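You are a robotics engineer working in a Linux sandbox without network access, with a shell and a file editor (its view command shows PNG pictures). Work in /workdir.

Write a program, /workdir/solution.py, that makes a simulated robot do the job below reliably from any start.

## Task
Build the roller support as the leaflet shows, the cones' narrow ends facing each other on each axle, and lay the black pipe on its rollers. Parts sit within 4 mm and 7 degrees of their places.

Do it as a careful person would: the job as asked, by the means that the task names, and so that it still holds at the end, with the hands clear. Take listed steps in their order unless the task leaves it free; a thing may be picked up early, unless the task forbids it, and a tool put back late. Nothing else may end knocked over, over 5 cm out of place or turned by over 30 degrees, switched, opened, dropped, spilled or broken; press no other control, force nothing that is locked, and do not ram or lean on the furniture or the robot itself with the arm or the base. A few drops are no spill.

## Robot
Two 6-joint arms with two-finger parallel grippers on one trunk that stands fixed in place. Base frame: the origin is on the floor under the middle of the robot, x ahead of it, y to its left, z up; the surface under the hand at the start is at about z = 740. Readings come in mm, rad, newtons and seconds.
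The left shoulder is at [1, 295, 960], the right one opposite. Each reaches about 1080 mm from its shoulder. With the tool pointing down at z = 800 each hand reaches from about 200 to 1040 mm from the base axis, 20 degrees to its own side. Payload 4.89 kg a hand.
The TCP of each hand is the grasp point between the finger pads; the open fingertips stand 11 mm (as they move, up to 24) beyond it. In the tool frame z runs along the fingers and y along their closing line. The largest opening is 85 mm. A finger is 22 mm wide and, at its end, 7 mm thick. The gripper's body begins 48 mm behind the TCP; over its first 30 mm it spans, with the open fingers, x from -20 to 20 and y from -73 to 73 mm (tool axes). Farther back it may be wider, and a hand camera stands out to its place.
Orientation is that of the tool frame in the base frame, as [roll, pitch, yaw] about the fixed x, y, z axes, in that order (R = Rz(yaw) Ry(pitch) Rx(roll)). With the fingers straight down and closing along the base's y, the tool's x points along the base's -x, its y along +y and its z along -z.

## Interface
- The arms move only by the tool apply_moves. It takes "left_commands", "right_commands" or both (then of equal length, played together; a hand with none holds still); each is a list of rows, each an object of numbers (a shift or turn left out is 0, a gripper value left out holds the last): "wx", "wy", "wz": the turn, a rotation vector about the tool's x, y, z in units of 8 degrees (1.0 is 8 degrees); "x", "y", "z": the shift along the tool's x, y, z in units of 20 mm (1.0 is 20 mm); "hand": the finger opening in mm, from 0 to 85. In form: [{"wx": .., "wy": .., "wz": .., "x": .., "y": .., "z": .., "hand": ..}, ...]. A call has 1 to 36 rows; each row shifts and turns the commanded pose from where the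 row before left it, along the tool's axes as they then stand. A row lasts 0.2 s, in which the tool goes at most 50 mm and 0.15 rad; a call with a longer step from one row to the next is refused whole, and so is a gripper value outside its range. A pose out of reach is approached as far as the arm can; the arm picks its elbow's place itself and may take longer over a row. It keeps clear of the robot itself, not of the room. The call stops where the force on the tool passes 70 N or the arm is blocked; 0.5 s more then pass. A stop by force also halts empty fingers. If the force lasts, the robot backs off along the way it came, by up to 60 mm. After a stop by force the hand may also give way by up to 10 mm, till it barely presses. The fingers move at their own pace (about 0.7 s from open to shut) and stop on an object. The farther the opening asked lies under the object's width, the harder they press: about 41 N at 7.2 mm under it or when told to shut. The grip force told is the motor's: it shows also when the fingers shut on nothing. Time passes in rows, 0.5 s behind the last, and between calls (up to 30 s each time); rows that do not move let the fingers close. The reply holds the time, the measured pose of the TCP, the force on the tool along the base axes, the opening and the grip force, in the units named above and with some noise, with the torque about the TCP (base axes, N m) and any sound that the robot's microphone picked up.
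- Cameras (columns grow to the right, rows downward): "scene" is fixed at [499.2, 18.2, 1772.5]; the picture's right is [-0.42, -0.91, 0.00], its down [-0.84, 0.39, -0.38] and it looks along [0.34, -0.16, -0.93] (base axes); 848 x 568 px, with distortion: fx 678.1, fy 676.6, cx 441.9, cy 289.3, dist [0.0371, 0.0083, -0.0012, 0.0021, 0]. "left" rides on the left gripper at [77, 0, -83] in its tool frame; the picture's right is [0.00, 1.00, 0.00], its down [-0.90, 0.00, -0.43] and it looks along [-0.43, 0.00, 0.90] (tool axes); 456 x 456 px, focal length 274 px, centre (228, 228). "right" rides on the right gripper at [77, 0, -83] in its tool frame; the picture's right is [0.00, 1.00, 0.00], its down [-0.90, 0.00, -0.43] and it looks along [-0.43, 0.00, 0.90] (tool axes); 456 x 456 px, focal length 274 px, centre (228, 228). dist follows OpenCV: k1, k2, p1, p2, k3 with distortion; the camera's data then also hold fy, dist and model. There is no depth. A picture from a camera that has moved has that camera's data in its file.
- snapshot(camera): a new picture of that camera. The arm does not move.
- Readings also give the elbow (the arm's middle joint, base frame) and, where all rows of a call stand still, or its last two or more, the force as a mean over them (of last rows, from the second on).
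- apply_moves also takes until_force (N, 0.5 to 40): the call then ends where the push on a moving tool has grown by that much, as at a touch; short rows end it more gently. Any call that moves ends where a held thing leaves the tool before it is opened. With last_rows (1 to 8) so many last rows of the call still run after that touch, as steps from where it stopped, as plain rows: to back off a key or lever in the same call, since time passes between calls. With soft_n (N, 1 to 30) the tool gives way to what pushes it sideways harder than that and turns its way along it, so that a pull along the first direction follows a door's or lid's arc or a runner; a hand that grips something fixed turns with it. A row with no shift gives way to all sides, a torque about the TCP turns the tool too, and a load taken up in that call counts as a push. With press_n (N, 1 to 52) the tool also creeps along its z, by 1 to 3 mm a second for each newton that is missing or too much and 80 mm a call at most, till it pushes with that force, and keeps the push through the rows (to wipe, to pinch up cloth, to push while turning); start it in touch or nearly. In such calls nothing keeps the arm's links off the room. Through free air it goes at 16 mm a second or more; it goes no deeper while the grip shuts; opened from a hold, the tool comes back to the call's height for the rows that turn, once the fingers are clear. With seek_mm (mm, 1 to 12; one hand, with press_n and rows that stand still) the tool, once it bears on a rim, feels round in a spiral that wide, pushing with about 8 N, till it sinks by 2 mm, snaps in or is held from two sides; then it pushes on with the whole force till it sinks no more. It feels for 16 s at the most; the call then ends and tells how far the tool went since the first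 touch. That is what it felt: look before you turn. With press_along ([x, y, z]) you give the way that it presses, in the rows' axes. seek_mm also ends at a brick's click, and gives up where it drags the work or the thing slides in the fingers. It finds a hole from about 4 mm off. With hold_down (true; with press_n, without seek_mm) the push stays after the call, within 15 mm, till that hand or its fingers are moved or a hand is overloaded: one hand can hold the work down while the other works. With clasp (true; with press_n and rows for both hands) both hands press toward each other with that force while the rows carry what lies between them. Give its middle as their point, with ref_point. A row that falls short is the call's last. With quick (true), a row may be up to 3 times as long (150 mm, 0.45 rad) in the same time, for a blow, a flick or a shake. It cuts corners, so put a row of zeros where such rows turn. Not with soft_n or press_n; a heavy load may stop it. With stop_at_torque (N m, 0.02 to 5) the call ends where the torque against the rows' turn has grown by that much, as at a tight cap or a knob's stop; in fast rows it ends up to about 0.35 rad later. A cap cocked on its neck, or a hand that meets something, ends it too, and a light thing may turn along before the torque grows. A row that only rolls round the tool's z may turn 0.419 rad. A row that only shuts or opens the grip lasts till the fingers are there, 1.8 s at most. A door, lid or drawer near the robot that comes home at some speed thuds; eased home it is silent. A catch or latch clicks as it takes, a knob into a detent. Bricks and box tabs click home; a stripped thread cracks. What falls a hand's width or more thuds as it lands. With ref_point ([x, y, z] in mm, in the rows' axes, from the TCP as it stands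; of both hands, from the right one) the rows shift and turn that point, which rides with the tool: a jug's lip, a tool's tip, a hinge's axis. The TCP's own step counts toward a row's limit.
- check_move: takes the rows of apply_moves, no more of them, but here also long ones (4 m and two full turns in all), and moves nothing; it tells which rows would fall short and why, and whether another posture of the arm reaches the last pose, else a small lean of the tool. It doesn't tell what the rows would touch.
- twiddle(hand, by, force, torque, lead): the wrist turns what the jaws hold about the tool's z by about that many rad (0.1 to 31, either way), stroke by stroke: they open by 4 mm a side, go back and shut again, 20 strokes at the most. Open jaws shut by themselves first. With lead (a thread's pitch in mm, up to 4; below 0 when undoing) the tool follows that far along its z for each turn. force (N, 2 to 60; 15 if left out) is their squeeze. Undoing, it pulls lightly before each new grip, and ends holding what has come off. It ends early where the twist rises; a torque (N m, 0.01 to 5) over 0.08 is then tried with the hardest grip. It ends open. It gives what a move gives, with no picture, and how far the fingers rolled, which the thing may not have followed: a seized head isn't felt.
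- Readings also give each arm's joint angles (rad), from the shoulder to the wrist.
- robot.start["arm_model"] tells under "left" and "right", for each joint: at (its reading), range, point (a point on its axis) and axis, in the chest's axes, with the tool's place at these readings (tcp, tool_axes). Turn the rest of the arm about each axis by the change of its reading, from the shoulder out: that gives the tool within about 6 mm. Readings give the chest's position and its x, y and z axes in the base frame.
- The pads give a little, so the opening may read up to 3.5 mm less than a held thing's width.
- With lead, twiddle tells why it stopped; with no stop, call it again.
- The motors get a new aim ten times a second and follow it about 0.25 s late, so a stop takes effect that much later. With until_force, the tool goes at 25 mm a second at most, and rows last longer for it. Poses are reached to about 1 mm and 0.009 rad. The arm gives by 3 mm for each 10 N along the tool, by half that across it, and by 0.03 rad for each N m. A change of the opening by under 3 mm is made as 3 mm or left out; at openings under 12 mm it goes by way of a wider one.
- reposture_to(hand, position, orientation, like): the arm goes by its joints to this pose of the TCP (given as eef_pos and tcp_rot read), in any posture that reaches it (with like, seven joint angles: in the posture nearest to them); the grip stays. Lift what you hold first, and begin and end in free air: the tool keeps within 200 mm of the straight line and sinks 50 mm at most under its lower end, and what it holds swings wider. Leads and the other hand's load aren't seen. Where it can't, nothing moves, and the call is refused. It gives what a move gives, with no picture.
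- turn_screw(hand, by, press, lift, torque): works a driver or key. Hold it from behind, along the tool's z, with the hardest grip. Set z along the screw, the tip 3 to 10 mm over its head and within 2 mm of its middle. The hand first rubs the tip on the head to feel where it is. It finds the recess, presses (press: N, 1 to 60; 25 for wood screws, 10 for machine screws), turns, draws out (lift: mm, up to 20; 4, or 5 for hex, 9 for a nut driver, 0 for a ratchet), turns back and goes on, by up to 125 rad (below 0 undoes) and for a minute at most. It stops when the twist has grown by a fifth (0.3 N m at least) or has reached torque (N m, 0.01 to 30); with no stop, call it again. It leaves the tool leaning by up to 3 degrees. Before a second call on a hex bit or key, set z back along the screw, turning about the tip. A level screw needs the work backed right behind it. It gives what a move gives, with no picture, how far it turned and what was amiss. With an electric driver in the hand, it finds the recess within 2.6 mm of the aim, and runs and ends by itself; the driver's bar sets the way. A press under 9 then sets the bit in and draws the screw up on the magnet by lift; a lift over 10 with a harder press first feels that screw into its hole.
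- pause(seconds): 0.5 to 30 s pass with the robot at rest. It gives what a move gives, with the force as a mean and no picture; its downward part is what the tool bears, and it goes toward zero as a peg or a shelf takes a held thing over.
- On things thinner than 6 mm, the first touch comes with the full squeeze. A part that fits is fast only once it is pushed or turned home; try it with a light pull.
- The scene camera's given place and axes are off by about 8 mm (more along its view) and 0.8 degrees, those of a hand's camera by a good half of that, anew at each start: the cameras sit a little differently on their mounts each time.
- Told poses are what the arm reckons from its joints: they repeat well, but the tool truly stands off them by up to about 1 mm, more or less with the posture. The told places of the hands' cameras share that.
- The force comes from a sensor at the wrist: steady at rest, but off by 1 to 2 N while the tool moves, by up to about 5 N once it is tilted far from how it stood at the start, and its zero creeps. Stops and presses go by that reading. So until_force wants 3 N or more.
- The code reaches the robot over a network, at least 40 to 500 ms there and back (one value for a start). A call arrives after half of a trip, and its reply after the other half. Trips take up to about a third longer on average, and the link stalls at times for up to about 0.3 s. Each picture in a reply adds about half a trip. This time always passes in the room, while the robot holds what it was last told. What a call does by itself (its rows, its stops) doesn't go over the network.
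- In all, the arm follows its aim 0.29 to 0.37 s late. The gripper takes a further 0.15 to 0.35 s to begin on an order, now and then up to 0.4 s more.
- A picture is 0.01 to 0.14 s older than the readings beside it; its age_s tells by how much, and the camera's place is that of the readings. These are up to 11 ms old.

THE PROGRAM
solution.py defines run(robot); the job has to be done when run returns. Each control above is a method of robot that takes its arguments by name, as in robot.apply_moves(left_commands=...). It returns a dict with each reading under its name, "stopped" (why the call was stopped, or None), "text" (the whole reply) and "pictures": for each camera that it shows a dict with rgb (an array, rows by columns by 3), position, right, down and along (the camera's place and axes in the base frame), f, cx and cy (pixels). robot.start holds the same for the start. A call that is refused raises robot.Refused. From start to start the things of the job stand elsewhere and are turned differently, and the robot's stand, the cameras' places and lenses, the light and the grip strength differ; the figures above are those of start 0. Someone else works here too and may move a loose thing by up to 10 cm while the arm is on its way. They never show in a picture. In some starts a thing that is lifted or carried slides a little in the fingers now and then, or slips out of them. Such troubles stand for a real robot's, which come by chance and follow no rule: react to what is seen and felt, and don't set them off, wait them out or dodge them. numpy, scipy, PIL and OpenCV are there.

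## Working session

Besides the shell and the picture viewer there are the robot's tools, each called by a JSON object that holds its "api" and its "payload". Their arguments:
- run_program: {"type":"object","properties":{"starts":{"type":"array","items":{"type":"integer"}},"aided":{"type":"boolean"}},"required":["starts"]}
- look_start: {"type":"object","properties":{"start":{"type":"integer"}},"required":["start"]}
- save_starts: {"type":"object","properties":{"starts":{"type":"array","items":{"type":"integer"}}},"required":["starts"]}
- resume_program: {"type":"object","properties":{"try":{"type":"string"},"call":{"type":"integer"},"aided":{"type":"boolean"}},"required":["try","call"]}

Start 0 reads:
time_s: 0.0
left_eef_pos: [559.6, 37.1, 1030.8]
left_tcp_rot: [-3.141, 0.0, 3.141]
left_force: [0.0, 0.0, 0.0]
left_ft_torque: [0.0, 0.0, 0.0]
left_grip_width: 85.1
left_grasp_force: 0.0
left_joint angles: [0.44, 0.319, 0.0, 1.485, 1.806, 1.571, 0.438]
left_elbow: [177.9, 357.1, 1363.1]
right_eef_pos: [611.4, -484.8, 1039.5]
right_tcp_rot: [-3.142, 0.0, 3.142]
right_force: [0.0, 0.0, 0.0]
right_ft_torque: [0.0, 0.0, 0.0]
right_grip_width: 85.1
right_grasp_force: 0.1
right_joint angles: [-0.361, 0.14, 0.0, 1.686, 1.827, 1.571, -0.361]
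right_elbow: [117.9, -433.9, 1381.1]
chest position: [0.1, 0.0, 959.9]
chest axes: [[1.0, 0.0, 0.0], [0.0, 1.0, 0.0], [0.0, 0.0, 1.0]]
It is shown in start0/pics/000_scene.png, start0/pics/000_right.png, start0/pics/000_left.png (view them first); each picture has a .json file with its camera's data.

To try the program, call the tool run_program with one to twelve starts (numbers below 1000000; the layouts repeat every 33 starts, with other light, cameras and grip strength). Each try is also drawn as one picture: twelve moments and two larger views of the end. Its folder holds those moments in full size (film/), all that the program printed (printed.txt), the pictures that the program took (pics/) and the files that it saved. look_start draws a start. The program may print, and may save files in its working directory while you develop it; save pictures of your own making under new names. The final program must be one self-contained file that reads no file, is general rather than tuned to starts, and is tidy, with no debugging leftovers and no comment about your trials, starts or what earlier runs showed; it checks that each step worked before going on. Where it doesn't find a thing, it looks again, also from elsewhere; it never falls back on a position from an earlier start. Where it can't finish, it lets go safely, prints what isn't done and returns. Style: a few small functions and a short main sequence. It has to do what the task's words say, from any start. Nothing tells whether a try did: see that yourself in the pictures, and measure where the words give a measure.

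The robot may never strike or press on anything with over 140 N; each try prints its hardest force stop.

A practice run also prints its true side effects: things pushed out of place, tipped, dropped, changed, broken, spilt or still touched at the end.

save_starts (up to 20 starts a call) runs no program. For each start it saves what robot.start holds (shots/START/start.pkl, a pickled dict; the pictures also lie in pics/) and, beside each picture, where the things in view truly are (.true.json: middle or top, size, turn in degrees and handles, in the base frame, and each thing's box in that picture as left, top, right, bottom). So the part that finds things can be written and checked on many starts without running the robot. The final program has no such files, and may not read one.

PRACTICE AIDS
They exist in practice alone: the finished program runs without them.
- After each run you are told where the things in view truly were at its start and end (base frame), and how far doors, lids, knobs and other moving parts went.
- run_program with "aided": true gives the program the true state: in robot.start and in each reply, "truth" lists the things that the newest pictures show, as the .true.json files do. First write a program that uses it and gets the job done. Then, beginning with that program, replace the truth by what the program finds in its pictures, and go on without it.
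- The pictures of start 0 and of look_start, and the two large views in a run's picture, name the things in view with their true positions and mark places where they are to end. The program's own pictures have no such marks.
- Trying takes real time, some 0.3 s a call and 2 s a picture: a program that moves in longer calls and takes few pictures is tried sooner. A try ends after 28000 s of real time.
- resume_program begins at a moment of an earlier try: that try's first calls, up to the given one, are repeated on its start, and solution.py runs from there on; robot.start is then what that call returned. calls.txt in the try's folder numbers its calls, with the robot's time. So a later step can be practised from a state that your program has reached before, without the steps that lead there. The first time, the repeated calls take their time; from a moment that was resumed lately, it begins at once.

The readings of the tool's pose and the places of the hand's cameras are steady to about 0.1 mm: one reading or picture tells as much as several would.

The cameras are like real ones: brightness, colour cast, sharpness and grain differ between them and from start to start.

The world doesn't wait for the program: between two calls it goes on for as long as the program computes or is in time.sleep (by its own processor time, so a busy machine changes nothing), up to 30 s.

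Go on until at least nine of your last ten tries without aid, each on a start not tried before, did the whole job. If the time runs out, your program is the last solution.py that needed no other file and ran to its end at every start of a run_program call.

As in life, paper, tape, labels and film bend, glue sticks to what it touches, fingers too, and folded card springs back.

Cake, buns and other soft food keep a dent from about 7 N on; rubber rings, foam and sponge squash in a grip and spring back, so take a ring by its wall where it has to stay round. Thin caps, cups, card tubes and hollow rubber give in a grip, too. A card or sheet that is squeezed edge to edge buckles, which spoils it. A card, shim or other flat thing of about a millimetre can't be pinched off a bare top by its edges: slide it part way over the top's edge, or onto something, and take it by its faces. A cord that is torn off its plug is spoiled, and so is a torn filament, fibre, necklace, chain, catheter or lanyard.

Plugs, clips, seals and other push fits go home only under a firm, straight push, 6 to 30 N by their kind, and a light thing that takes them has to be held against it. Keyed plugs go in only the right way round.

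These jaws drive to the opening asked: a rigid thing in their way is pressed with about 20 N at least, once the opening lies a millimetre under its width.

```bash
cd /workdir; ls -laR . | head -50; cat start0/pics/*.json; nproc; free -g; python3 -c "import cv2, numpy, scipy; print(cv2.__version__, numpy.__version__, scipy.__version__)"; python3 --version; pip list 2>/dev/null
```

```text
.:
total 16
drwxr-xr-x  4 agent agent 4096 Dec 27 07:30 .
drwxr-xr-x 22 root  root  4096 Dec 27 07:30 ..
drwxr-xr-x  2 agent agent 4096 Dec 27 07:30 pics
drwxr-xr-x  3 agent agent 4096 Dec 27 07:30 start0

./pics:
total 8
drwxr-xr-x 2 agent agent 4096 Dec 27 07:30 .
drwxr-xr-x 4 agent agent 4096 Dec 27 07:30 ..

./start0:
total 12
drwxr-xr-x 3 agent agent 4096 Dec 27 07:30 .
drwxr-xr-x 4 agent agent 4096 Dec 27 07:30 ..
drwxr-xr-x 2 agent agent 4096 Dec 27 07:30 pics

./start0/pics:
total 1228
drwxr-xr-x 2 agent agent   4096 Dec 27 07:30 .
drwxr-xr-x 3 agent agent   4096 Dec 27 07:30 ..
-rw-r--r-- 1 agent agent    193 Jan  1  1970 000_left.json
-rw-r--r-- 1 agent agent 301462 Jan  1  1970 000_left.png
-rw-r--r-- 1 agent agent    196 Jan  1  1970 000_right.json
-rw-r--r-- 1 agent agent 294085 Jan  1  1970 000_right.png
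-rw-r--r-- 1 agent agent    271 Jan  1  1970 000_scene.json
-rw-r--r-- 1 agent agent 636543 Jan  1  1970 000_scene.png
{"position": [483.7, 36.6, 1113.6], "right": [-0.0002, 1.0, -0.0022], "down": [0.9027, 0.001, 0.4303], "along": [0.4303, -0.0019, -0.9027], "f": 273.8, "cx": 228.0, "cy": 228.0, "age_s": 0.048}{"position": [534.5, -484.8, 1122.0], "right": [-0.0008, 1.0, -0.0019], "down": [0.9027, 0.0015, 0.4302], "along": [0.4302, -0.0014, -0.9027], "f": 273.8, "cx": 228.0, "cy": 228.0, "age_s": 0.046}{"position": [499.2, 18.2, 1772.5], "right": [-0.424, -0.9057, 0.0], "down": [-0.838, 0.3923, -0.3792], "along": [0.3435, -0.1608, -0.9253], "f": 678.1, "cx": 441.9, "cy": 289.3, "fy": 676.6, "dist": [0.0371, 0.0083, -0.0012, 0.0021, 0], "model": "radial", "age_s": 0.05}2
               total        used        free      shared  buff/cache   available
Mem:               3           0           3           0           0           3
Swap:              0           0           0
4.12.0 2.3.5 1.16.1
Python 3.13.15
```

View /workdir/start0/pics/000_scene.png

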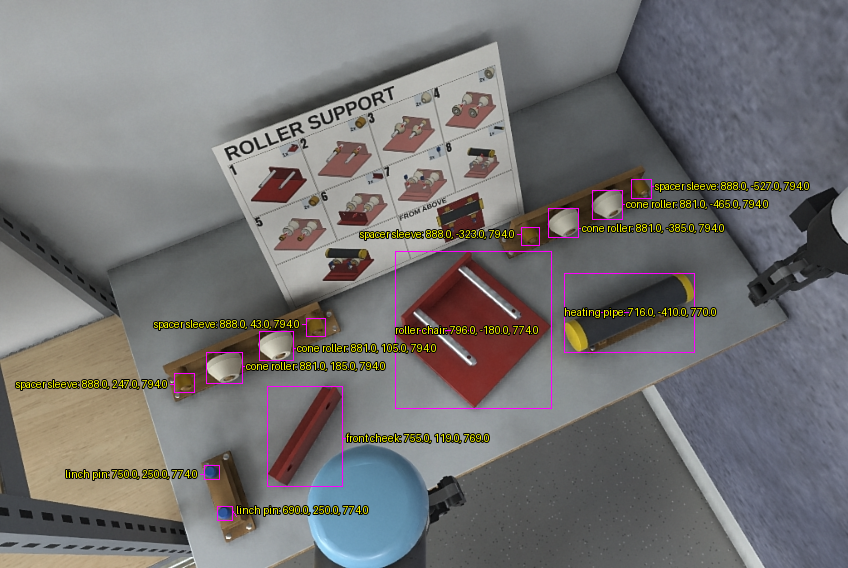

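View /workdir/start0/pics/000_right.png

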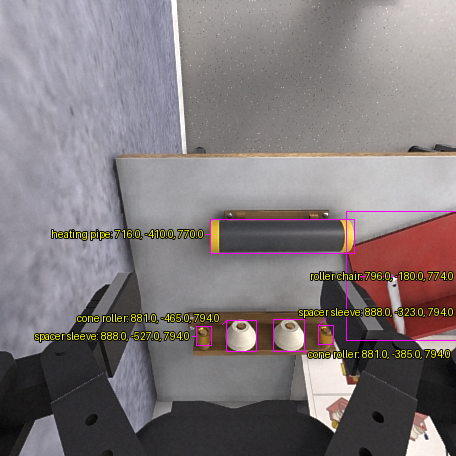

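View /workdir/start0/pics/000_left.png

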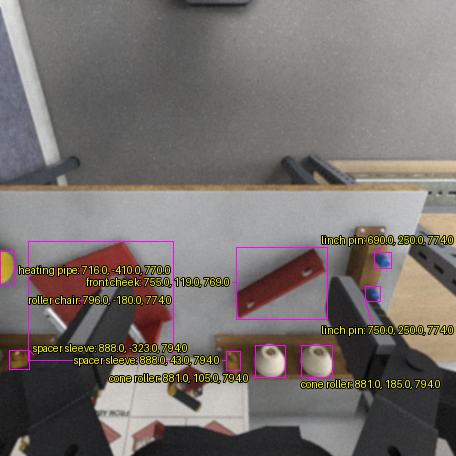

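{"api": "save_starts", "payload": {"starts": [0,1,2,3,4,5,6,7,8,9,10,11]}}

```text
shots/0: start.pkl, pics/000_scene.true.json, pics/000_right.true.json, pics/000_left.true.json
shots/1: start.pkl, pics/000_scene.true.json, pics/000_right.true.json, pics/000_left.true.json
shots/2: start.pkl, pics/000_scene.true.json, pics/000_right.true.json, pics/000_left.true.json
shots/3: start.pkl, pics/000_scene.true.json, pics/000_right.true.json, pics/000_left.true.json
shots/4: start.pkl, pics/000_scene.true.json, pics/000_right.true.json, pics/000_left.true.json
shots/5: start.pkl, pics/000_scene.true.json, pics/000_right.true.json, pics/000_left.true.json
shots/6: start.pkl, pics/000_scene.true.json, pics/000_right.true.json, pics/000_left.true.json
shots/7: start.pkl, pics/000_scene.true.json, pics/000_right.true.json, pics/000_left.true.json
shots/8: start.pkl, pics/000_scene.true.json, pics/000_right.true.json, pics/000_left.true.json
shots/9: start.pkl, pics/000_scene.true.json, pics/000_right.true.json, pics/000_left.true.json
shots/10: start.pkl, pics/000_scene.true.json, pics/000_right.true.json, pics/000_left.true.json
shots/11: start.pkl, pics/000_scene.true.json, pics/000_right.true.json, pics/000_left.true.json
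```

```bash
cd /workdir; ls -R shots | head -30; cat shots/0/pics/*scene*.true.json; python3 -c "
import pickle
d=pickle.load(open('shots/0/start.pkl','rb'))
for k,v in d.items():
    if k!='pictures': print(k, v)
"
```

```text
shots:
0
1
10
11
2
3
4
5
6
7
8
9

shots/0:
pics
start.pkl

shots/0/pics:
000_left.json
000_left.png
000_left.true.json
000_right.json
000_right.png
000_right.true.json
000_scene.json
000_scene.png
000_scene.true.json

shots/1:
{"time_s": 0.0, "things": [{"name": "roller chair", "centre": [796.0, -180.0, 774.0], "size": [180.0, 170.0, 69.0], "yaw": -68.0, "tilt": 0, "foot_top_z": [740.0, 809.0], "box": [395, 251, 551, 408]}, {"name": "spacer sleeve", "centre": [888.0, 247.0, 794.0], "size": [24.0, 24.0, 18.0], "yaw": -90.0, "tilt": 90, "foot_top_z": [782.0, 806.0], "box": [174, 373, 194, 392]}, {"name": "cone roller", "centre": [881.0, 185.0, 794.0], "size": [50.0, 50.0, 30.0], "yaw": -90.0, "tilt": 90, "foot_top_z": [769.0, 819.0], "box": [206, 352, 242, 383]}, {"name": "cone roller", "centre": [881.0, 105.0, 794.0], "size": [50.0, 50.0, 30.0], "yaw": -90.0, "tilt": 90, "foot_top_z": [769.0, 819.0], "box": [259, 331, 293, 360]}, {"name": "spacer sleeve", "centre": [888.0, 43.0, 794.0], "size": [24.0, 24.0, 18.0], "yaw": -90.0, "tilt": 90, "foot_top_z": [782.0, 806.0], "box": [306, 318, 325, 336]}, {"name": "linch pin", "centre": [690.0, 250.0, 774.0], "size": [16.0, 16.0, 49.0], "yaw": -90.0, "tilt": 180, "foot_top_z": [750.0, 799.0], "box": [217, 506, 232, 520]}, {"name": "spacer sleeve", "centre": [888.0, -323.0, 794.0], "size": [24.0, 24.0, 18.0], "yaw": -90.0, "tilt": 90, "foot_top_z": [782.0, 806.0], "box": [521, 227, 539, 245]}, {"name": "cone roller", "centre": [881.0, -385.0, 794.0], "size": [50.0, 50.0, 30.0], "yaw": -90.0, "tilt": 90,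 "foot_top_z": [769.0, 819.0], "box": [548, 208, 578, 237]}, {"name": "cone roller", "centre": [881.0, -465.0, 794.0], "size": [50.0, 50.0, 30.0], "yaw": -90.0, "tilt": 90, "foot_top_z": [769.0, 819.0], "box": [592, 190, 622, 219]}, {"name": "spacer sleeve", "centre": [888.0, -527.0, 794.0], "size": [24.0, 24.0, 18.0], "yaw": -90.0, "tilt": 90, "foot_top_z": [782.0, 806.0], "box": [631, 179, 651, 198]}, {"name": "linch pin", "centre": [750.0, 250.0, 774.0], "size": [16.0, 16.0, 49.0], "yaw": -90.0, "tilt": 180, "foot_top_z": [750.0, 799.0], "box": [204, 465, 219, 479]}, {"name": "front cheek", "centre": [755.0, 119.0, 769.0], "size": [150.0, 34.0, 59.0], "yaw": 126.0, "tilt": 0, "foot_top_z": [740.0, 799.0], "box": [267, 386, 342, 486]}, {"name": "heating pipe", "centre": [716.0, -410.0, 770.0], "size": [48.0, 48.0, 200.0], "yaw": -180.0, "tilt": 90, "foot_top_z": [744.0, 795.0], "box": [564, 273, 694, 352]}]}stopped None
text time_s: 0.0
left_eef_pos: [559.6, 37.1, 1030.8]
left_tcp_rot: [-3.141, 0.0, 3.141]
left_force: [0.0, 0.0, 0.0]
left_ft_torque: [0.0, 0.0, 0.0]
left_grip_width: 85.1
left_grasp_force: 0.0
left_joint angles: [0.44, 0.319, 0.0, 1.485, 1.806, 1.571, 0.438]
left_elbow: [177.9, 357.1, 1363.1]
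right_eef_pos: [611.4, -484.8, 1039.5]
right_tcp_rot: [-3.142, 0.0, 3.142]
right_force: [0.0, 0.0, 0.0]
right_ft_torque: [0.0, 0.0, 0.0]
right_grip_width: 85.1
right_grasp_force: 0.1
right_joint angles: [-0.361, 0.14, 0.0, 1.686, 1.827, 1.571, -0.361]
right_elbow: [117.9, -433.9, 1381.1]
chest position: [0.1, 0.0, 959.9]
chest axes: [[1.0, 0.0, 0.0], [0.0, 1.0, 0.0], [0.0, 0.0, 1.0]]
time_s 0.0
left_eef_pos [559.6, 37.1, 1030.8]
left_tcp_rot [-3.141, 0.0, 3.141]
left_force [0.0, 0.0, 0.0]
left_ft_torque [0.0, 0.0, 0.0]
left_grip_width 85.1
left_grasp_force 0.0
left_joint angles [0.44, 0.319, 0.0, 1.485, 1.806, 1.571, 0.438]
left_elbow [177.9, 357.1, 1363.1]
right_eef_pos [611.4, -484.8, 1039.5]
right_tcp_rot [-3.142, 0.0, 3.142]
right_force [0.0, 0.0, 0.0]
right_ft_torque [0.0, 0.0, 0.0]
right_grip_width 85.1
right_grasp_force 0.1
right_joint angles [-0.361, 0.14, 0.0, 1.686, 1.827, 1.571, -0.361]
right_elbow [117.9, -433.9, 1381.1]
chest position [0.1, 0.0, 959.9]
chest axes [[1.0, 0.0, 0.0], [0.0, 1.0, 0.0], [0.0, 0.0, 1.0]]
arm_model {'left': {'at': [0.43912, 0.3194, 0.0, 1.48528, 1.80554, 1.57097, 0.43878], 'range': [[-2.96706, 2.96706], [-1.65806, 1.95477], [0.0, 0.0], [0.03491, 2.86234], [-1.15192, 4.76475], [-2.96706, 2.96706], [-3.05433, 3.05433]], 'point': [[60.0, 420.0, 0.0], [1.3, 295.1, 0.0], [1.3, 295.1, 0.0], [177.8, 356.9, 403.5], [523.0, 194.8, 312.6], [469.0, 79.8, 312.6], [559.6, 37.3, 212.7]], 'axis': [[0.0, 0.0, -1.0], [0.4252, 0.9051, 0.0], [0.0, 0.0, 0.0], [0.4252, 0.9051, 0.0], [-0.4252, -0.9051, 0.0], [0.9051, -0.4252, 0.0009], [-0.0009, 0.0003, 1.0]], 'slides': [False, False, False, False, False, False, False], 'tcp': [559.7, 37.2, 70.7], 'tool_axes': [[-1.0, 0.0004, -0.0009], [0.0004, 1.0, -0.0003], [0.0009, -0.0003, -1.0]]}, 'right': {'at': [-0.36111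, 0.14032, 0.0, 1.68669, 1.82788, 1.57062, -0.36093], 'range': [[-2.96706, 2.96706], [-1.65806, 1.95477], [0.0, 0.0], [0.03491, 2.86234], [-1.15192, 4.76475], [-2.96706, 2.96706], [-3.05433, 3.05433]], 'point': [[60.0, -420.0, 0.0], [108.8, -290.9, 0.0], [108.8, -290.9, 0.0], [118.1, -434.4, 420.8], [472.8, -568.4, 321.5], [517.7, -449.6, 321.5], [611.3, -484.9, 221.6]], 'axis': [[0.0, 0.0, 1.0], [0.3533, 0.9355, 0.0], [0.0, 0.0, 0.0], [0.3533, 0.9355, 0.0], [-0.3533, -0.9355, 0.0], [-0.9355, 0.3533, -0.0008], [0.0008, -0.0002, -1.0]], 'slides': [False, False, False, False, False, False, False], 'tcp': [611.4, -484.9, 79.5], 'tool_axes': [[-1.0, 0.0001, -0.0008], [0.0001, 1.0, -0.0002], [0.0008, -0.0002, -1.0]]}}
```

```bash
cd /workdir; mkdir -p w; python3 -c "
import cv2, numpy as np
ims=[cv2.imread(f'shots/{i}/pics/000_scene.png') for i in range(12)]
print([i.shape for i in ims])
ims=[cv2.resize(i,(848,568)) for i in ims]
for k in range(3):
    a=ims[4*k:4*k+4]
    cv2.imwrite(f'w/m{k}.png',np.vstack([np.hstack(a[:2]),np.hstack(a[2:])]))
im=cv2.imread('shots/0/pics/000_scene.png')
cv2.imwrite('w/leaf.png',cv2.resize(im[30:320,200:540],None,fx=4,fy=4,interpolation=cv2.INTER_CUBIC))
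"
for i in 0 1 2 3 4 5 6 7 8 9 10 11; do echo == $i; python3 -c "
import json
d=json.load(open('shots/$i/pics/000_scene.true.json'))
for t in sorted(d['things'],key=lambda t:t['name']): print(t['name'],t['centre'],t['size'],t['yaw'],t['tilt'],t['foot_top_z'])
"; done
```

```text
[(568, 848, 3), (568, 848, 3), (568, 848, 3), (568, 848, 3), (568, 848, 3), (568, 848, 3), (568, 848, 3), (568, 848, 3), (568, 848, 3), (568, 848, 3), (568, 848, 3), (568, 848, 3)]
== 0
cone roller [881.0, 185.0, 794.0] [50.0, 50.0, 30.0] -90.0 90 [769.0, 819.0]
cone roller [881.0, 105.0, 794.0] [50.0, 50.0, 30.0] -90.0 90 [769.0, 819.0]
cone roller [881.0, -385.0, 794.0] [50.0, 50.0, 30.0] -90.0 90 [769.0, 819.0]
cone roller [881.0, -465.0, 794.0] [50.0, 50.0, 30.0] -90.0 90 [769.0, 819.0]
front cheek [755.0, 119.0, 769.0] [150.0, 34.0, 59.0] 126.0 0 [740.0, 799.0]
heating pipe [716.0, -410.0, 770.0] [48.0, 48.0, 200.0] -180.0 90 [744.0, 795.0]
linch pin [690.0, 250.0, 774.0] [16.0, 16.0, 49.0] -90.0 180 [750.0, 799.0]
linch pin [750.0, 250.0, 774.0] [16.0, 16.0, 49.0] -90.0 180 [750.0, 799.0]
roller chair [796.0, -180.0, 774.0] [180.0, 170.0, 69.0] -68.0 0 [740.0, 809.0]
spacer sleeve [888.0, 247.0, 794.0] [24.0, 24.0, 18.0] -90.0 90 [782.0, 806.0]
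spacer sleeve [888.0, 43.0, 794.0] [24.0, 24.0, 18.0] -90.0 90 [782.0, 806.0]
spacer sleeve [888.0, -323.0, 794.0] [24.0, 24.0, 18.0] -90.0 90 [782.0, 806.0]
spacer sleeve [888.0, -527.0, 794.0] [24.0, 24.0, 18.0] -90.0 90 [782.0, 806.0]
== 1
cone roller [881.0, 185.0, 794.0] [50.0, 50.0, 30.0] -90.0 90 [769.0, 819.0]
cone roller [881.0, 105.0, 794.0] [50.0, 50.0, 30.0] -90.0 90 [769.0, 819.0]
cone roller [881.0, -385.0, 794.0] [50.0, 50.0, 30.0] -90.0 90 [769.0, 819.0]
cone roller [881.0, -465.0, 794.0] [50.0, 50.0, 30.0] -90.0 90 [769.0, 819.0]
front cheek [705.0, 172.0, 769.0] [150.0, 34.0, 59.0] -6.0 0 [740.0, 799.0]
heating pipe [716.0, -410.0, 770.0] [48.0, 48.0, 200.0] -180.0 90 [744.0, 795.0]
linch pin [690.0, 250.0, 774.0] [16.0, 16.0, 49.0] -90.0 180 [750.0, 799.0]
linch pin [750.0, 250.0, 774.0] [16.0, 16.0, 49.0] -90.0 180 [750.0, 799.0]
roller chair [740.0, 23.0, 774.0] [180.0, 170.0, 69.0] -174.0 0 [740.0, 809.0]
spacer sleeve [888.0, 247.0, 794.0] [24.0, 24.0, 18.0] -90.0 90 [782.0, 806.0]
spacer sleeve [888.0, 43.0, 794.0] [24.0, 24.0, 18.0] -90.0 90 [782.0, 806.0]
spacer sleeve [888.0, -323.0, 794.0] [24.0, 24.0, 18.0] -90.0 90 [782.0, 806.0]
spacer sleeve [888.0, -527.0, 794.0] [24.0, 24.0, 18.0] -90.0 90 [782.0, 806.0]
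== 2
cone roller [932.0, 135.0, 794.0] [50.0, 50.0, 30.0] -90.0 90 [769.0, 819.0]
cone roller [932.0, 55.0, 794.0] [50.0, 50.0, 30.0] -90.0 90 [769.0, 819.0]
cone roller [931.0, -435.0, 794.0] [50.0, 50.0, 30.0] -90.0 90 [769.0, 819.0]
cone roller [931.0, -515.0, 794.0] [50.0, 50.0, 30.0] -90.0 90 [769.0, 819.0]
front cheek [780.0, 61.0, 769.0] [150.0, 34.0, 59.0] -45.0 0 [740.0, 799.0]
heating pipe [765.0, -460.0, 770.0] [48.0, 48.0, 200.0] -180.0 90 [744.0, 795.0]
linch pin [740.0, 200.0, 774.0] [16.0, 16.0, 49.0] -90.0 180 [750.0, 799.0]
linch pin [800.0, 200.0, 774.0] [16.0, 16.0, 49.0] -90.0 180 [750.0, 799.0]
roller chair [791.0, -138.0, 774.0] [180.0, 170.0, 69.0] 171.0 0 [740.0, 809.0]
spacer sleeve [938.0, 197.0, 794.0] [24.0, 24.0, 18.0] -90.0 90 [782.0, 806.0]
spacer sleeve [937.0, -7.0, 794.0] [24.0, 24.0, 18.0] -90.0 90 [782.0, 806.0]
spacer sleeve [937.0, -373.0, 794.0] [24.0, 24.0, 18.0] -90.0 90 [782.0, 806.0]
spacer sleeve [937.0, -577.0, 794.0] [24.0, 24.0, 18.0] -90.0 90 [782.0, 806.0]
== 3
cone roller [882.0, 135.0, 794.0] [50.0, 50.0, 30.0] -90.0 90 [769.0, 819.0]
cone roller [882.0, 55.0, 794.0] [50.0, 50.0, 30.0] -90.0 90 [769.0, 819.0]
cone roller [881.0, -435.0, 794.0] [50.0, 50.0, 30.0] -90.0 90 [769.0, 819.0]
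cone roller [881.0, -515.0, 794.0] [50.0, 50.0, 30.0] -90.0 90 [769.0, 819.0]
front cheek [711.0, 51.0, 769.0] [150.0, 34.0, 59.0] 148.0 0 [740.0, 799.0]
heating pipe [715.0, -460.0, 770.0] [48.0, 48.0, 200.0] -180.0 90 [744.0, 795.0]
linch pin [690.0, 200.0, 774.0] [16.0, 16.0, 49.0] -90.0 180 [750.0, 799.0]
linch pin [750.0, 200.0, 774.0] [16.0, 16.0, 49.0] -90.0 180 [750.0, 799.0]
roller chair [790.0, -149.0, 774.0] [180.0, 170.0, 69.0] -102.0 0 [740.0, 809.0]
spacer sleeve [888.0, 197.0, 794.0] [24.0, 24.0, 18.0] -90.0 90 [782.0, 806.0]
spacer sleeve [887.0, -7.0, 794.0] [24.0, 24.0, 18.0] -90.0 90 [782.0, 806.0]
spacer sleeve [887.0, -373.0, 794.0] [24.0, 24.0, 18.0] -90.0 90 [782.0, 806.0]
spacer sleeve [887.0, -577.0, 794.0] [24.0, 24.0, 18.0] -90.0 90 [782.0, 806.0]
== 4
cone roller [882.0, 185.0, 794.0] [50.0, 50.0, 30.0] -90.0 90 [769.0, 819.0]
cone roller [882.0, 105.0, 794.0] [50.0, 50.0, 30.0] -90.0 90 [769.0, 819.0]
cone roller [881.0, -385.0, 794.0] [50.0, 50.0, 30.0] -90.0 90 [769.0, 819.0]
cone roller [881.0, -465.0, 794.0] [50.0, 50.0, 30.0] -90.0 90 [769.0, 819.0]
front cheek [732.0, 103.0, 769.0] [150.0, 34.0, 59.0] 32.0 0 [740.0, 799.0]
heating pipe [715.0, -410.0, 770.0] [48.0, 48.0, 200.0] -180.0 90 [744.0, 795.0]
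linch pin [690.0, 250.0, 774.0] [16.0, 16.0, 49.0] -90.0 180 [750.0, 799.0]
linch pin [750.0, 250.0, 774.0] [16.0, 16.0, 49.0] -90.0 180 [750.0, 799.0]
roller chair [790.0, -158.0, 774.0] [180.0, 170.0, 69.0] 159.0 0 [740.0, 809.0]
spacer sleeve [888.0, 247.0, 794.0] [24.0, 24.0, 18.0] -90.0 90 [782.0, 806.0]
spacer sleeve [888.0, 43.0, 794.0] [24.0, 24.0, 18.0] -90.0 90 [782.0, 806.0]
spacer sleeve [887.0, -323.0, 794.0] [24.0, 24.0, 18.0] -90.0 90 [782.0, 806.0]
spacer sleeve [887.0, -527.0, 794.0] [24.0, 24.0, 18.0] -90.0 90 [782.0, 806.0]
== 5
cone roller [881.0, 185.0, 794.0] [50.0, 50.0, 30.0] -90.0 90 [769.0, 819.0]
cone roller [881.0, 105.0, 794.0] [50.0, 50.0, 30.0] -90.0 90 [769.0, 819.0]
cone roller [881.0, -385.0, 794.0] [50.0, 50.0, 30.0] -90.0 90 [769.0, 819.0]
cone roller [881.0, -465.0, 794.0] [50.0, 50.0, 30.0] -90.0 90 [769.0, 819.0]
front cheek [647.0, -41.0, 769.0] [150.0, 34.0, 59.0] -96.0 0 [740.0, 799.0]
heating pipe [716.0, -410.0, 770.0] [48.0, 48.0, 200.0] -180.0 90 [744.0, 795.0]
linch pin [690.0, 250.0, 774.0] [16.0, 16.0, 49.0] -90.0 180 [750.0, 799.0]
linch pin [750.0, 250.0, 774.0] [16.0, 16.0, 49.0] -90.0 180 [750.0, 799.0]
roller chair [817.0, -172.0, 774.0] [180.0, 170.0, 69.0] -97.0 0 [740.0, 809.0]
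spacer sleeve [888.0, 247.0, 794.0] [24.0, 24.0, 18.0] -90.0 90 [782.0, 806.0]
spacer sleeve [888.0, 43.0, 794.0] [24.0, 24.0, 18.0] -90.0 90 [782.0, 806.0]
spacer sleeve [888.0, -323.0, 794.0] [24.0, 24.0, 18.0] -90.0 90 [782.0, 806.0]
spacer sleeve [888.0, -527.0, 794.0] [24.0, 24.0, 18.0] -90.0 90 [782.0, 806.0]
== 6
cone roller [932.0, 135.0, 794.0] [50.0, 50.0, 30.0] -90.0 90 [769.0, 819.0]
cone roller [932.0, 55.0, 794.0] [50.0, 50.0, 30.0] -90.0 90 [769.0, 819.0]
cone roller [931.0, -435.0, 794.0] [50.0, 50.0, 30.0] -90.0 90 [769.0, 819.0]
cone roller [931.0, -515.0, 794.0] [50.0, 50.0, 30.0] -90.0 90 [769.0, 819.0]
front cheek [736.0, 33.0, 769.0] [150.0, 34.0, 59.0] -89.0 0 [740.0, 799.0]
heating pipe [765.0, -460.0, 770.0] [48.0, 48.0, 200.0] -180.0 90 [744.0, 795.0]
linch pin [740.0, 200.0, 774.0] [16.0, 16.0, 49.0] -90.0 180 [750.0, 799.0]
linch pin [800.0, 200.0, 774.0] [16.0, 16.0, 49.0] -90.0 180 [750.0, 799.0]
roller chair [861.0, -204.0, 774.0] [180.0, 170.0, 69.0] -98.0 0 [740.0, 809.0]
spacer sleeve [938.0, 197.0, 794.0] [24.0, 24.0, 18.0] -90.0 90 [782.0, 806.0]
spacer sleeve [937.0, -7.0, 794.0] [24.0, 24.0, 18.0] -90.0 90 [782.0, 806.0]
spacer sleeve [937.0, -373.0, 794.0] [24.0, 24.0, 18.0] -90.0 90 [782.0, 806.0]
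spacer sleeve [937.0, -577.0, 794.0] [24.0, 24.0, 18.0] -90.0 90 [782.0, 806.0]
== 7
cone roller [881.0, 185.0, 794.0] [50.0, 50.0, 30.0] -90.0 90 [769.0, 819.0]
cone roller [881.0, 105.0, 794.0] [50.0, 50.0, 30.0] -90.0 90 [769.0, 819.0]
cone roller [881.0, -385.0, 794.0] [50.0, 50.0, 30.0] -90.0 90 [769.0, 819.0]
cone roller [881.0, -465.0, 794.0] [50.0, 50.0, 30.0] -90.0 90 [769.0, 819.0]
front cheek [662.0, 92.0, 769.0] [150.0, 34.0, 59.0] 102.0 0 [740.0, 799.0]
heating pipe [716.0, -410.0, 770.0] [48.0, 48.0, 200.0] -180.0 90 [744.0, 795.0]
linch pin [690.0, 250.0, 774.0] [16.0, 16.0, 49.0] -90.0 180 [750.0, 799.0]
linch pin [750.0, 250.0, 774.0] [16.0, 16.0, 49.0] -90.0 180 [750.0, 799.0]
roller chair [766.0, -140.0, 774.0] [180.0, 170.0, 69.0] 68.0 0 [740.0, 809.0]
spacer sleeve [888.0, 247.0, 794.0] [24.0, 24.0, 18.0] -90.0 90 [782.0, 806.0]
spacer sleeve [888.0, 43.0, 794.0] [24.0, 24.0, 18.0] -90.0 90 [782.0, 806.0]
spacer sleeve [888.0, -323.0, 794.0] [24.0, 24.0, 18.0] -90.0 90 [782.0, 806.0]
spacer sleeve [888.0, -527.0, 794.0] [24.0, 24.0, 18.0] -90.0 90 [782.0, 806.0]
== 8
cone roller [881.0, 135.0, 794.0] [50.0, 50.0, 30.0] -90.0 90 [769.0, 819.0]
cone roller [881.0, 55.0, 794.0] [50.0, 50.0, 30.0] -90.0 90 [769.0, 819.0]
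cone roller [881.0, -435.0, 794.0] [50.0, 50.0, 30.0] -90.0 90 [769.0, 819.0]
cone roller [881.0, -515.0, 794.0] [50.0, 50.0, 30.0] -90.0 90 [769.0, 819.0]
front cheek [724.0, 30.0, 769.0] [150.0, 34.0, 59.0] -80.0 0 [740.0, 799.0]
heating pipe [716.0, -460.0, 770.0] [48.0, 48.0, 200.0] -180.0 90 [744.0, 795.0]
linch pin [690.0, 200.0, 774.0] [16.0, 16.0, 49.0] -90.0 180 [750.0, 799.0]
linch pin [750.0, 200.0, 774.0] [16.0, 16.0, 49.0] -90.0 180 [750.0, 799.0]
roller chair [787.0, -212.0, 774.0] [180.0, 170.0, 69.0] -49.0 0 [740.0, 809.0]
spacer sleeve [888.0, 197.0, 794.0] [24.0, 24.0, 18.0] -90.0 90 [782.0, 806.0]
spacer sleeve [888.0, -7.0, 794.0] [24.0, 24.0, 18.0] -90.0 90 [782.0, 806.0]
spacer sleeve [888.0, -373.0, 794.0] [24.0, 24.0, 18.0] -90.0 90 [782.0, 806.0]
spacer sleeve [888.0, -577.0, 794.0] [24.0, 24.0, 18.0] -90.0 90 [782.0, 806.0]
== 9
cone roller [931.0, 185.0, 794.0] [50.0, 50.0, 30.0] -90.0 90 [769.0, 819.0]
cone roller [931.0, 105.0, 794.0] [50.0, 50.0, 30.0] -90.0 90 [769.0, 819.0]
cone roller [931.0, -385.0, 794.0] [50.0, 50.0, 30.0] -90.0 90 [769.0, 819.0]
cone roller [931.0, -465.0, 794.0] [50.0, 50.0, 30.0] -90.0 90 [769.0, 819.0]
front cheek [805.0, 22.0, 769.0] [150.0, 34.0, 59.0] 144.0 0 [740.0, 799.0]
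heating pipe [766.0, -410.0, 770.0] [48.0, 48.0, 200.0] -180.0 90 [744.0, 795.0]
linch pin [740.0, 250.0, 774.0] [16.0, 16.0, 49.0] -90.0 180 [750.0, 799.0]
linch pin [800.0, 250.0, 774.0] [16.0, 16.0, 49.0] -90.0 180 [750.0, 799.0]
roller chair [802.0, -170.0, 774.0] [180.0, 170.0, 69.0] -155.0 0 [740.0, 809.0]
spacer sleeve [938.0, 247.0, 794.0] [24.0, 24.0, 18.0] -90.0 90 [782.0, 806.0]
spacer sleeve [938.0, 43.0, 794.0] [24.0, 24.0, 18.0] -90.0 90 [782.0, 806.0]
spacer sleeve [938.0, -323.0, 794.0] [24.0, 24.0, 18.0] -90.0 90 [782.0, 806.0]
spacer sleeve [938.0, -527.0, 794.0] [24.0, 24.0, 18.0] -90.0 90 [782.0, 806.0]
== 10
cone roller [881.0, 185.0, 794.0] [50.0, 50.0, 30.0] -90.0 90 [769.0, 819.0]
cone roller [881.0, 105.0, 794.0] [50.0, 50.0, 30.0] -90.0 90 [769.0, 819.0]
cone roller [881.0, -385.0, 794.0] [50.0, 50.0, 30.0] -90.0 90 [769.0, 819.0]
cone roller [881.0, -465.0, 794.0] [50.0, 50.0, 30.0] -90.0 90 [769.0, 819.0]
front cheek [709.0, 101.0, 769.0] [150.0, 34.0, 59.0] 140.0 0 [740.0, 799.0]
heating pipe [716.0, -410.0, 770.0] [48.0, 48.0, 200.0] -180.0 90 [744.0, 795.0]
linch pin [690.0, 250.0, 774.0] [16.0, 16.0, 49.0] -90.0 180 [750.0, 799.0]
linch pin [750.0, 250.0, 774.0] [16.0, 16.0, 49.0] -90.0 180 [750.0, 799.0]
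roller chair [782.0, -133.0, 774.0] [180.0, 170.0, 69.0] 33.0 0 [740.0, 809.0]
spacer sleeve [888.0, 247.0, 794.0] [24.0, 24.0, 18.0] -90.0 90 [782.0, 806.0]
spacer sleeve [888.0, 43.0, 794.0] [24.0, 24.0, 18.0] -90.0 90 [782.0, 806.0]
spacer sleeve [888.0, -323.0, 794.0] [24.0, 24.0, 18.0] -90.0 90 [782.0, 806.0]
spacer sleeve [888.0, -527.0, 794.0] [24.0, 24.0, 18.0] -90.0 90 [782.0, 806.0]
== 11
cone roller [881.0, 185.0, 794.0] [50.0, 50.0, 30.0] -90.0 90 [769.0, 819.0]
cone roller [881.0, 105.0, 794.0] [50.0, 50.0, 30.0] -90.0 90 [769.0, 819.0]
cone roller [881.0, -385.0, 794.0] [50.0, 50.0, 30.0] -90.0 90 [769.0, 819.0]
cone roller [881.0, -465.0, 794.0] [50.0, 50.0, 30.0] -90.0 90 [769.0, 819.0]
front cheek [701.0, 118.0, 769.0] [150.0, 34.0, 59.0] -126.0 0 [740.0, 799.0]
heating pipe [716.0, -410.0, 770.0] [48.0, 48.0, 200.0] -180.0 90 [744.0, 795.0]
linch pin [690.0, 250.0, 774.0] [16.0, 16.0, 49.0] -90.0 180 [750.0, 799.0]
linch pin [750.0, 250.0, 774.0] [16.0, 16.0, 49.0] -90.0 180 [750.0, 799.0]
roller chair [800.0, -135.0, 774.0] [180.0, 170.0, 69.0] -100.0 0 [740.0, 809.0]
spacer sleeve [888.0, 247.0, 794.0] [24.0, 24.0, 18.0] -90.0 90 [782.0, 806.0]
spacer sleeve [888.0, 43.0, 794.0] [24.0, 24.0, 18.0] -90.0 90 [782.0, 806.0]
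spacer sleeve [888.0, -323.0, 794.0] [24.0, 24.0, 18.0] -90.0 90 [782.0, 806.0]
spacer sleeve [888.0, -527.0, 794.0] [24.0, 24.0, 18.0] -90.0 90 [782.0, 806.0]
```

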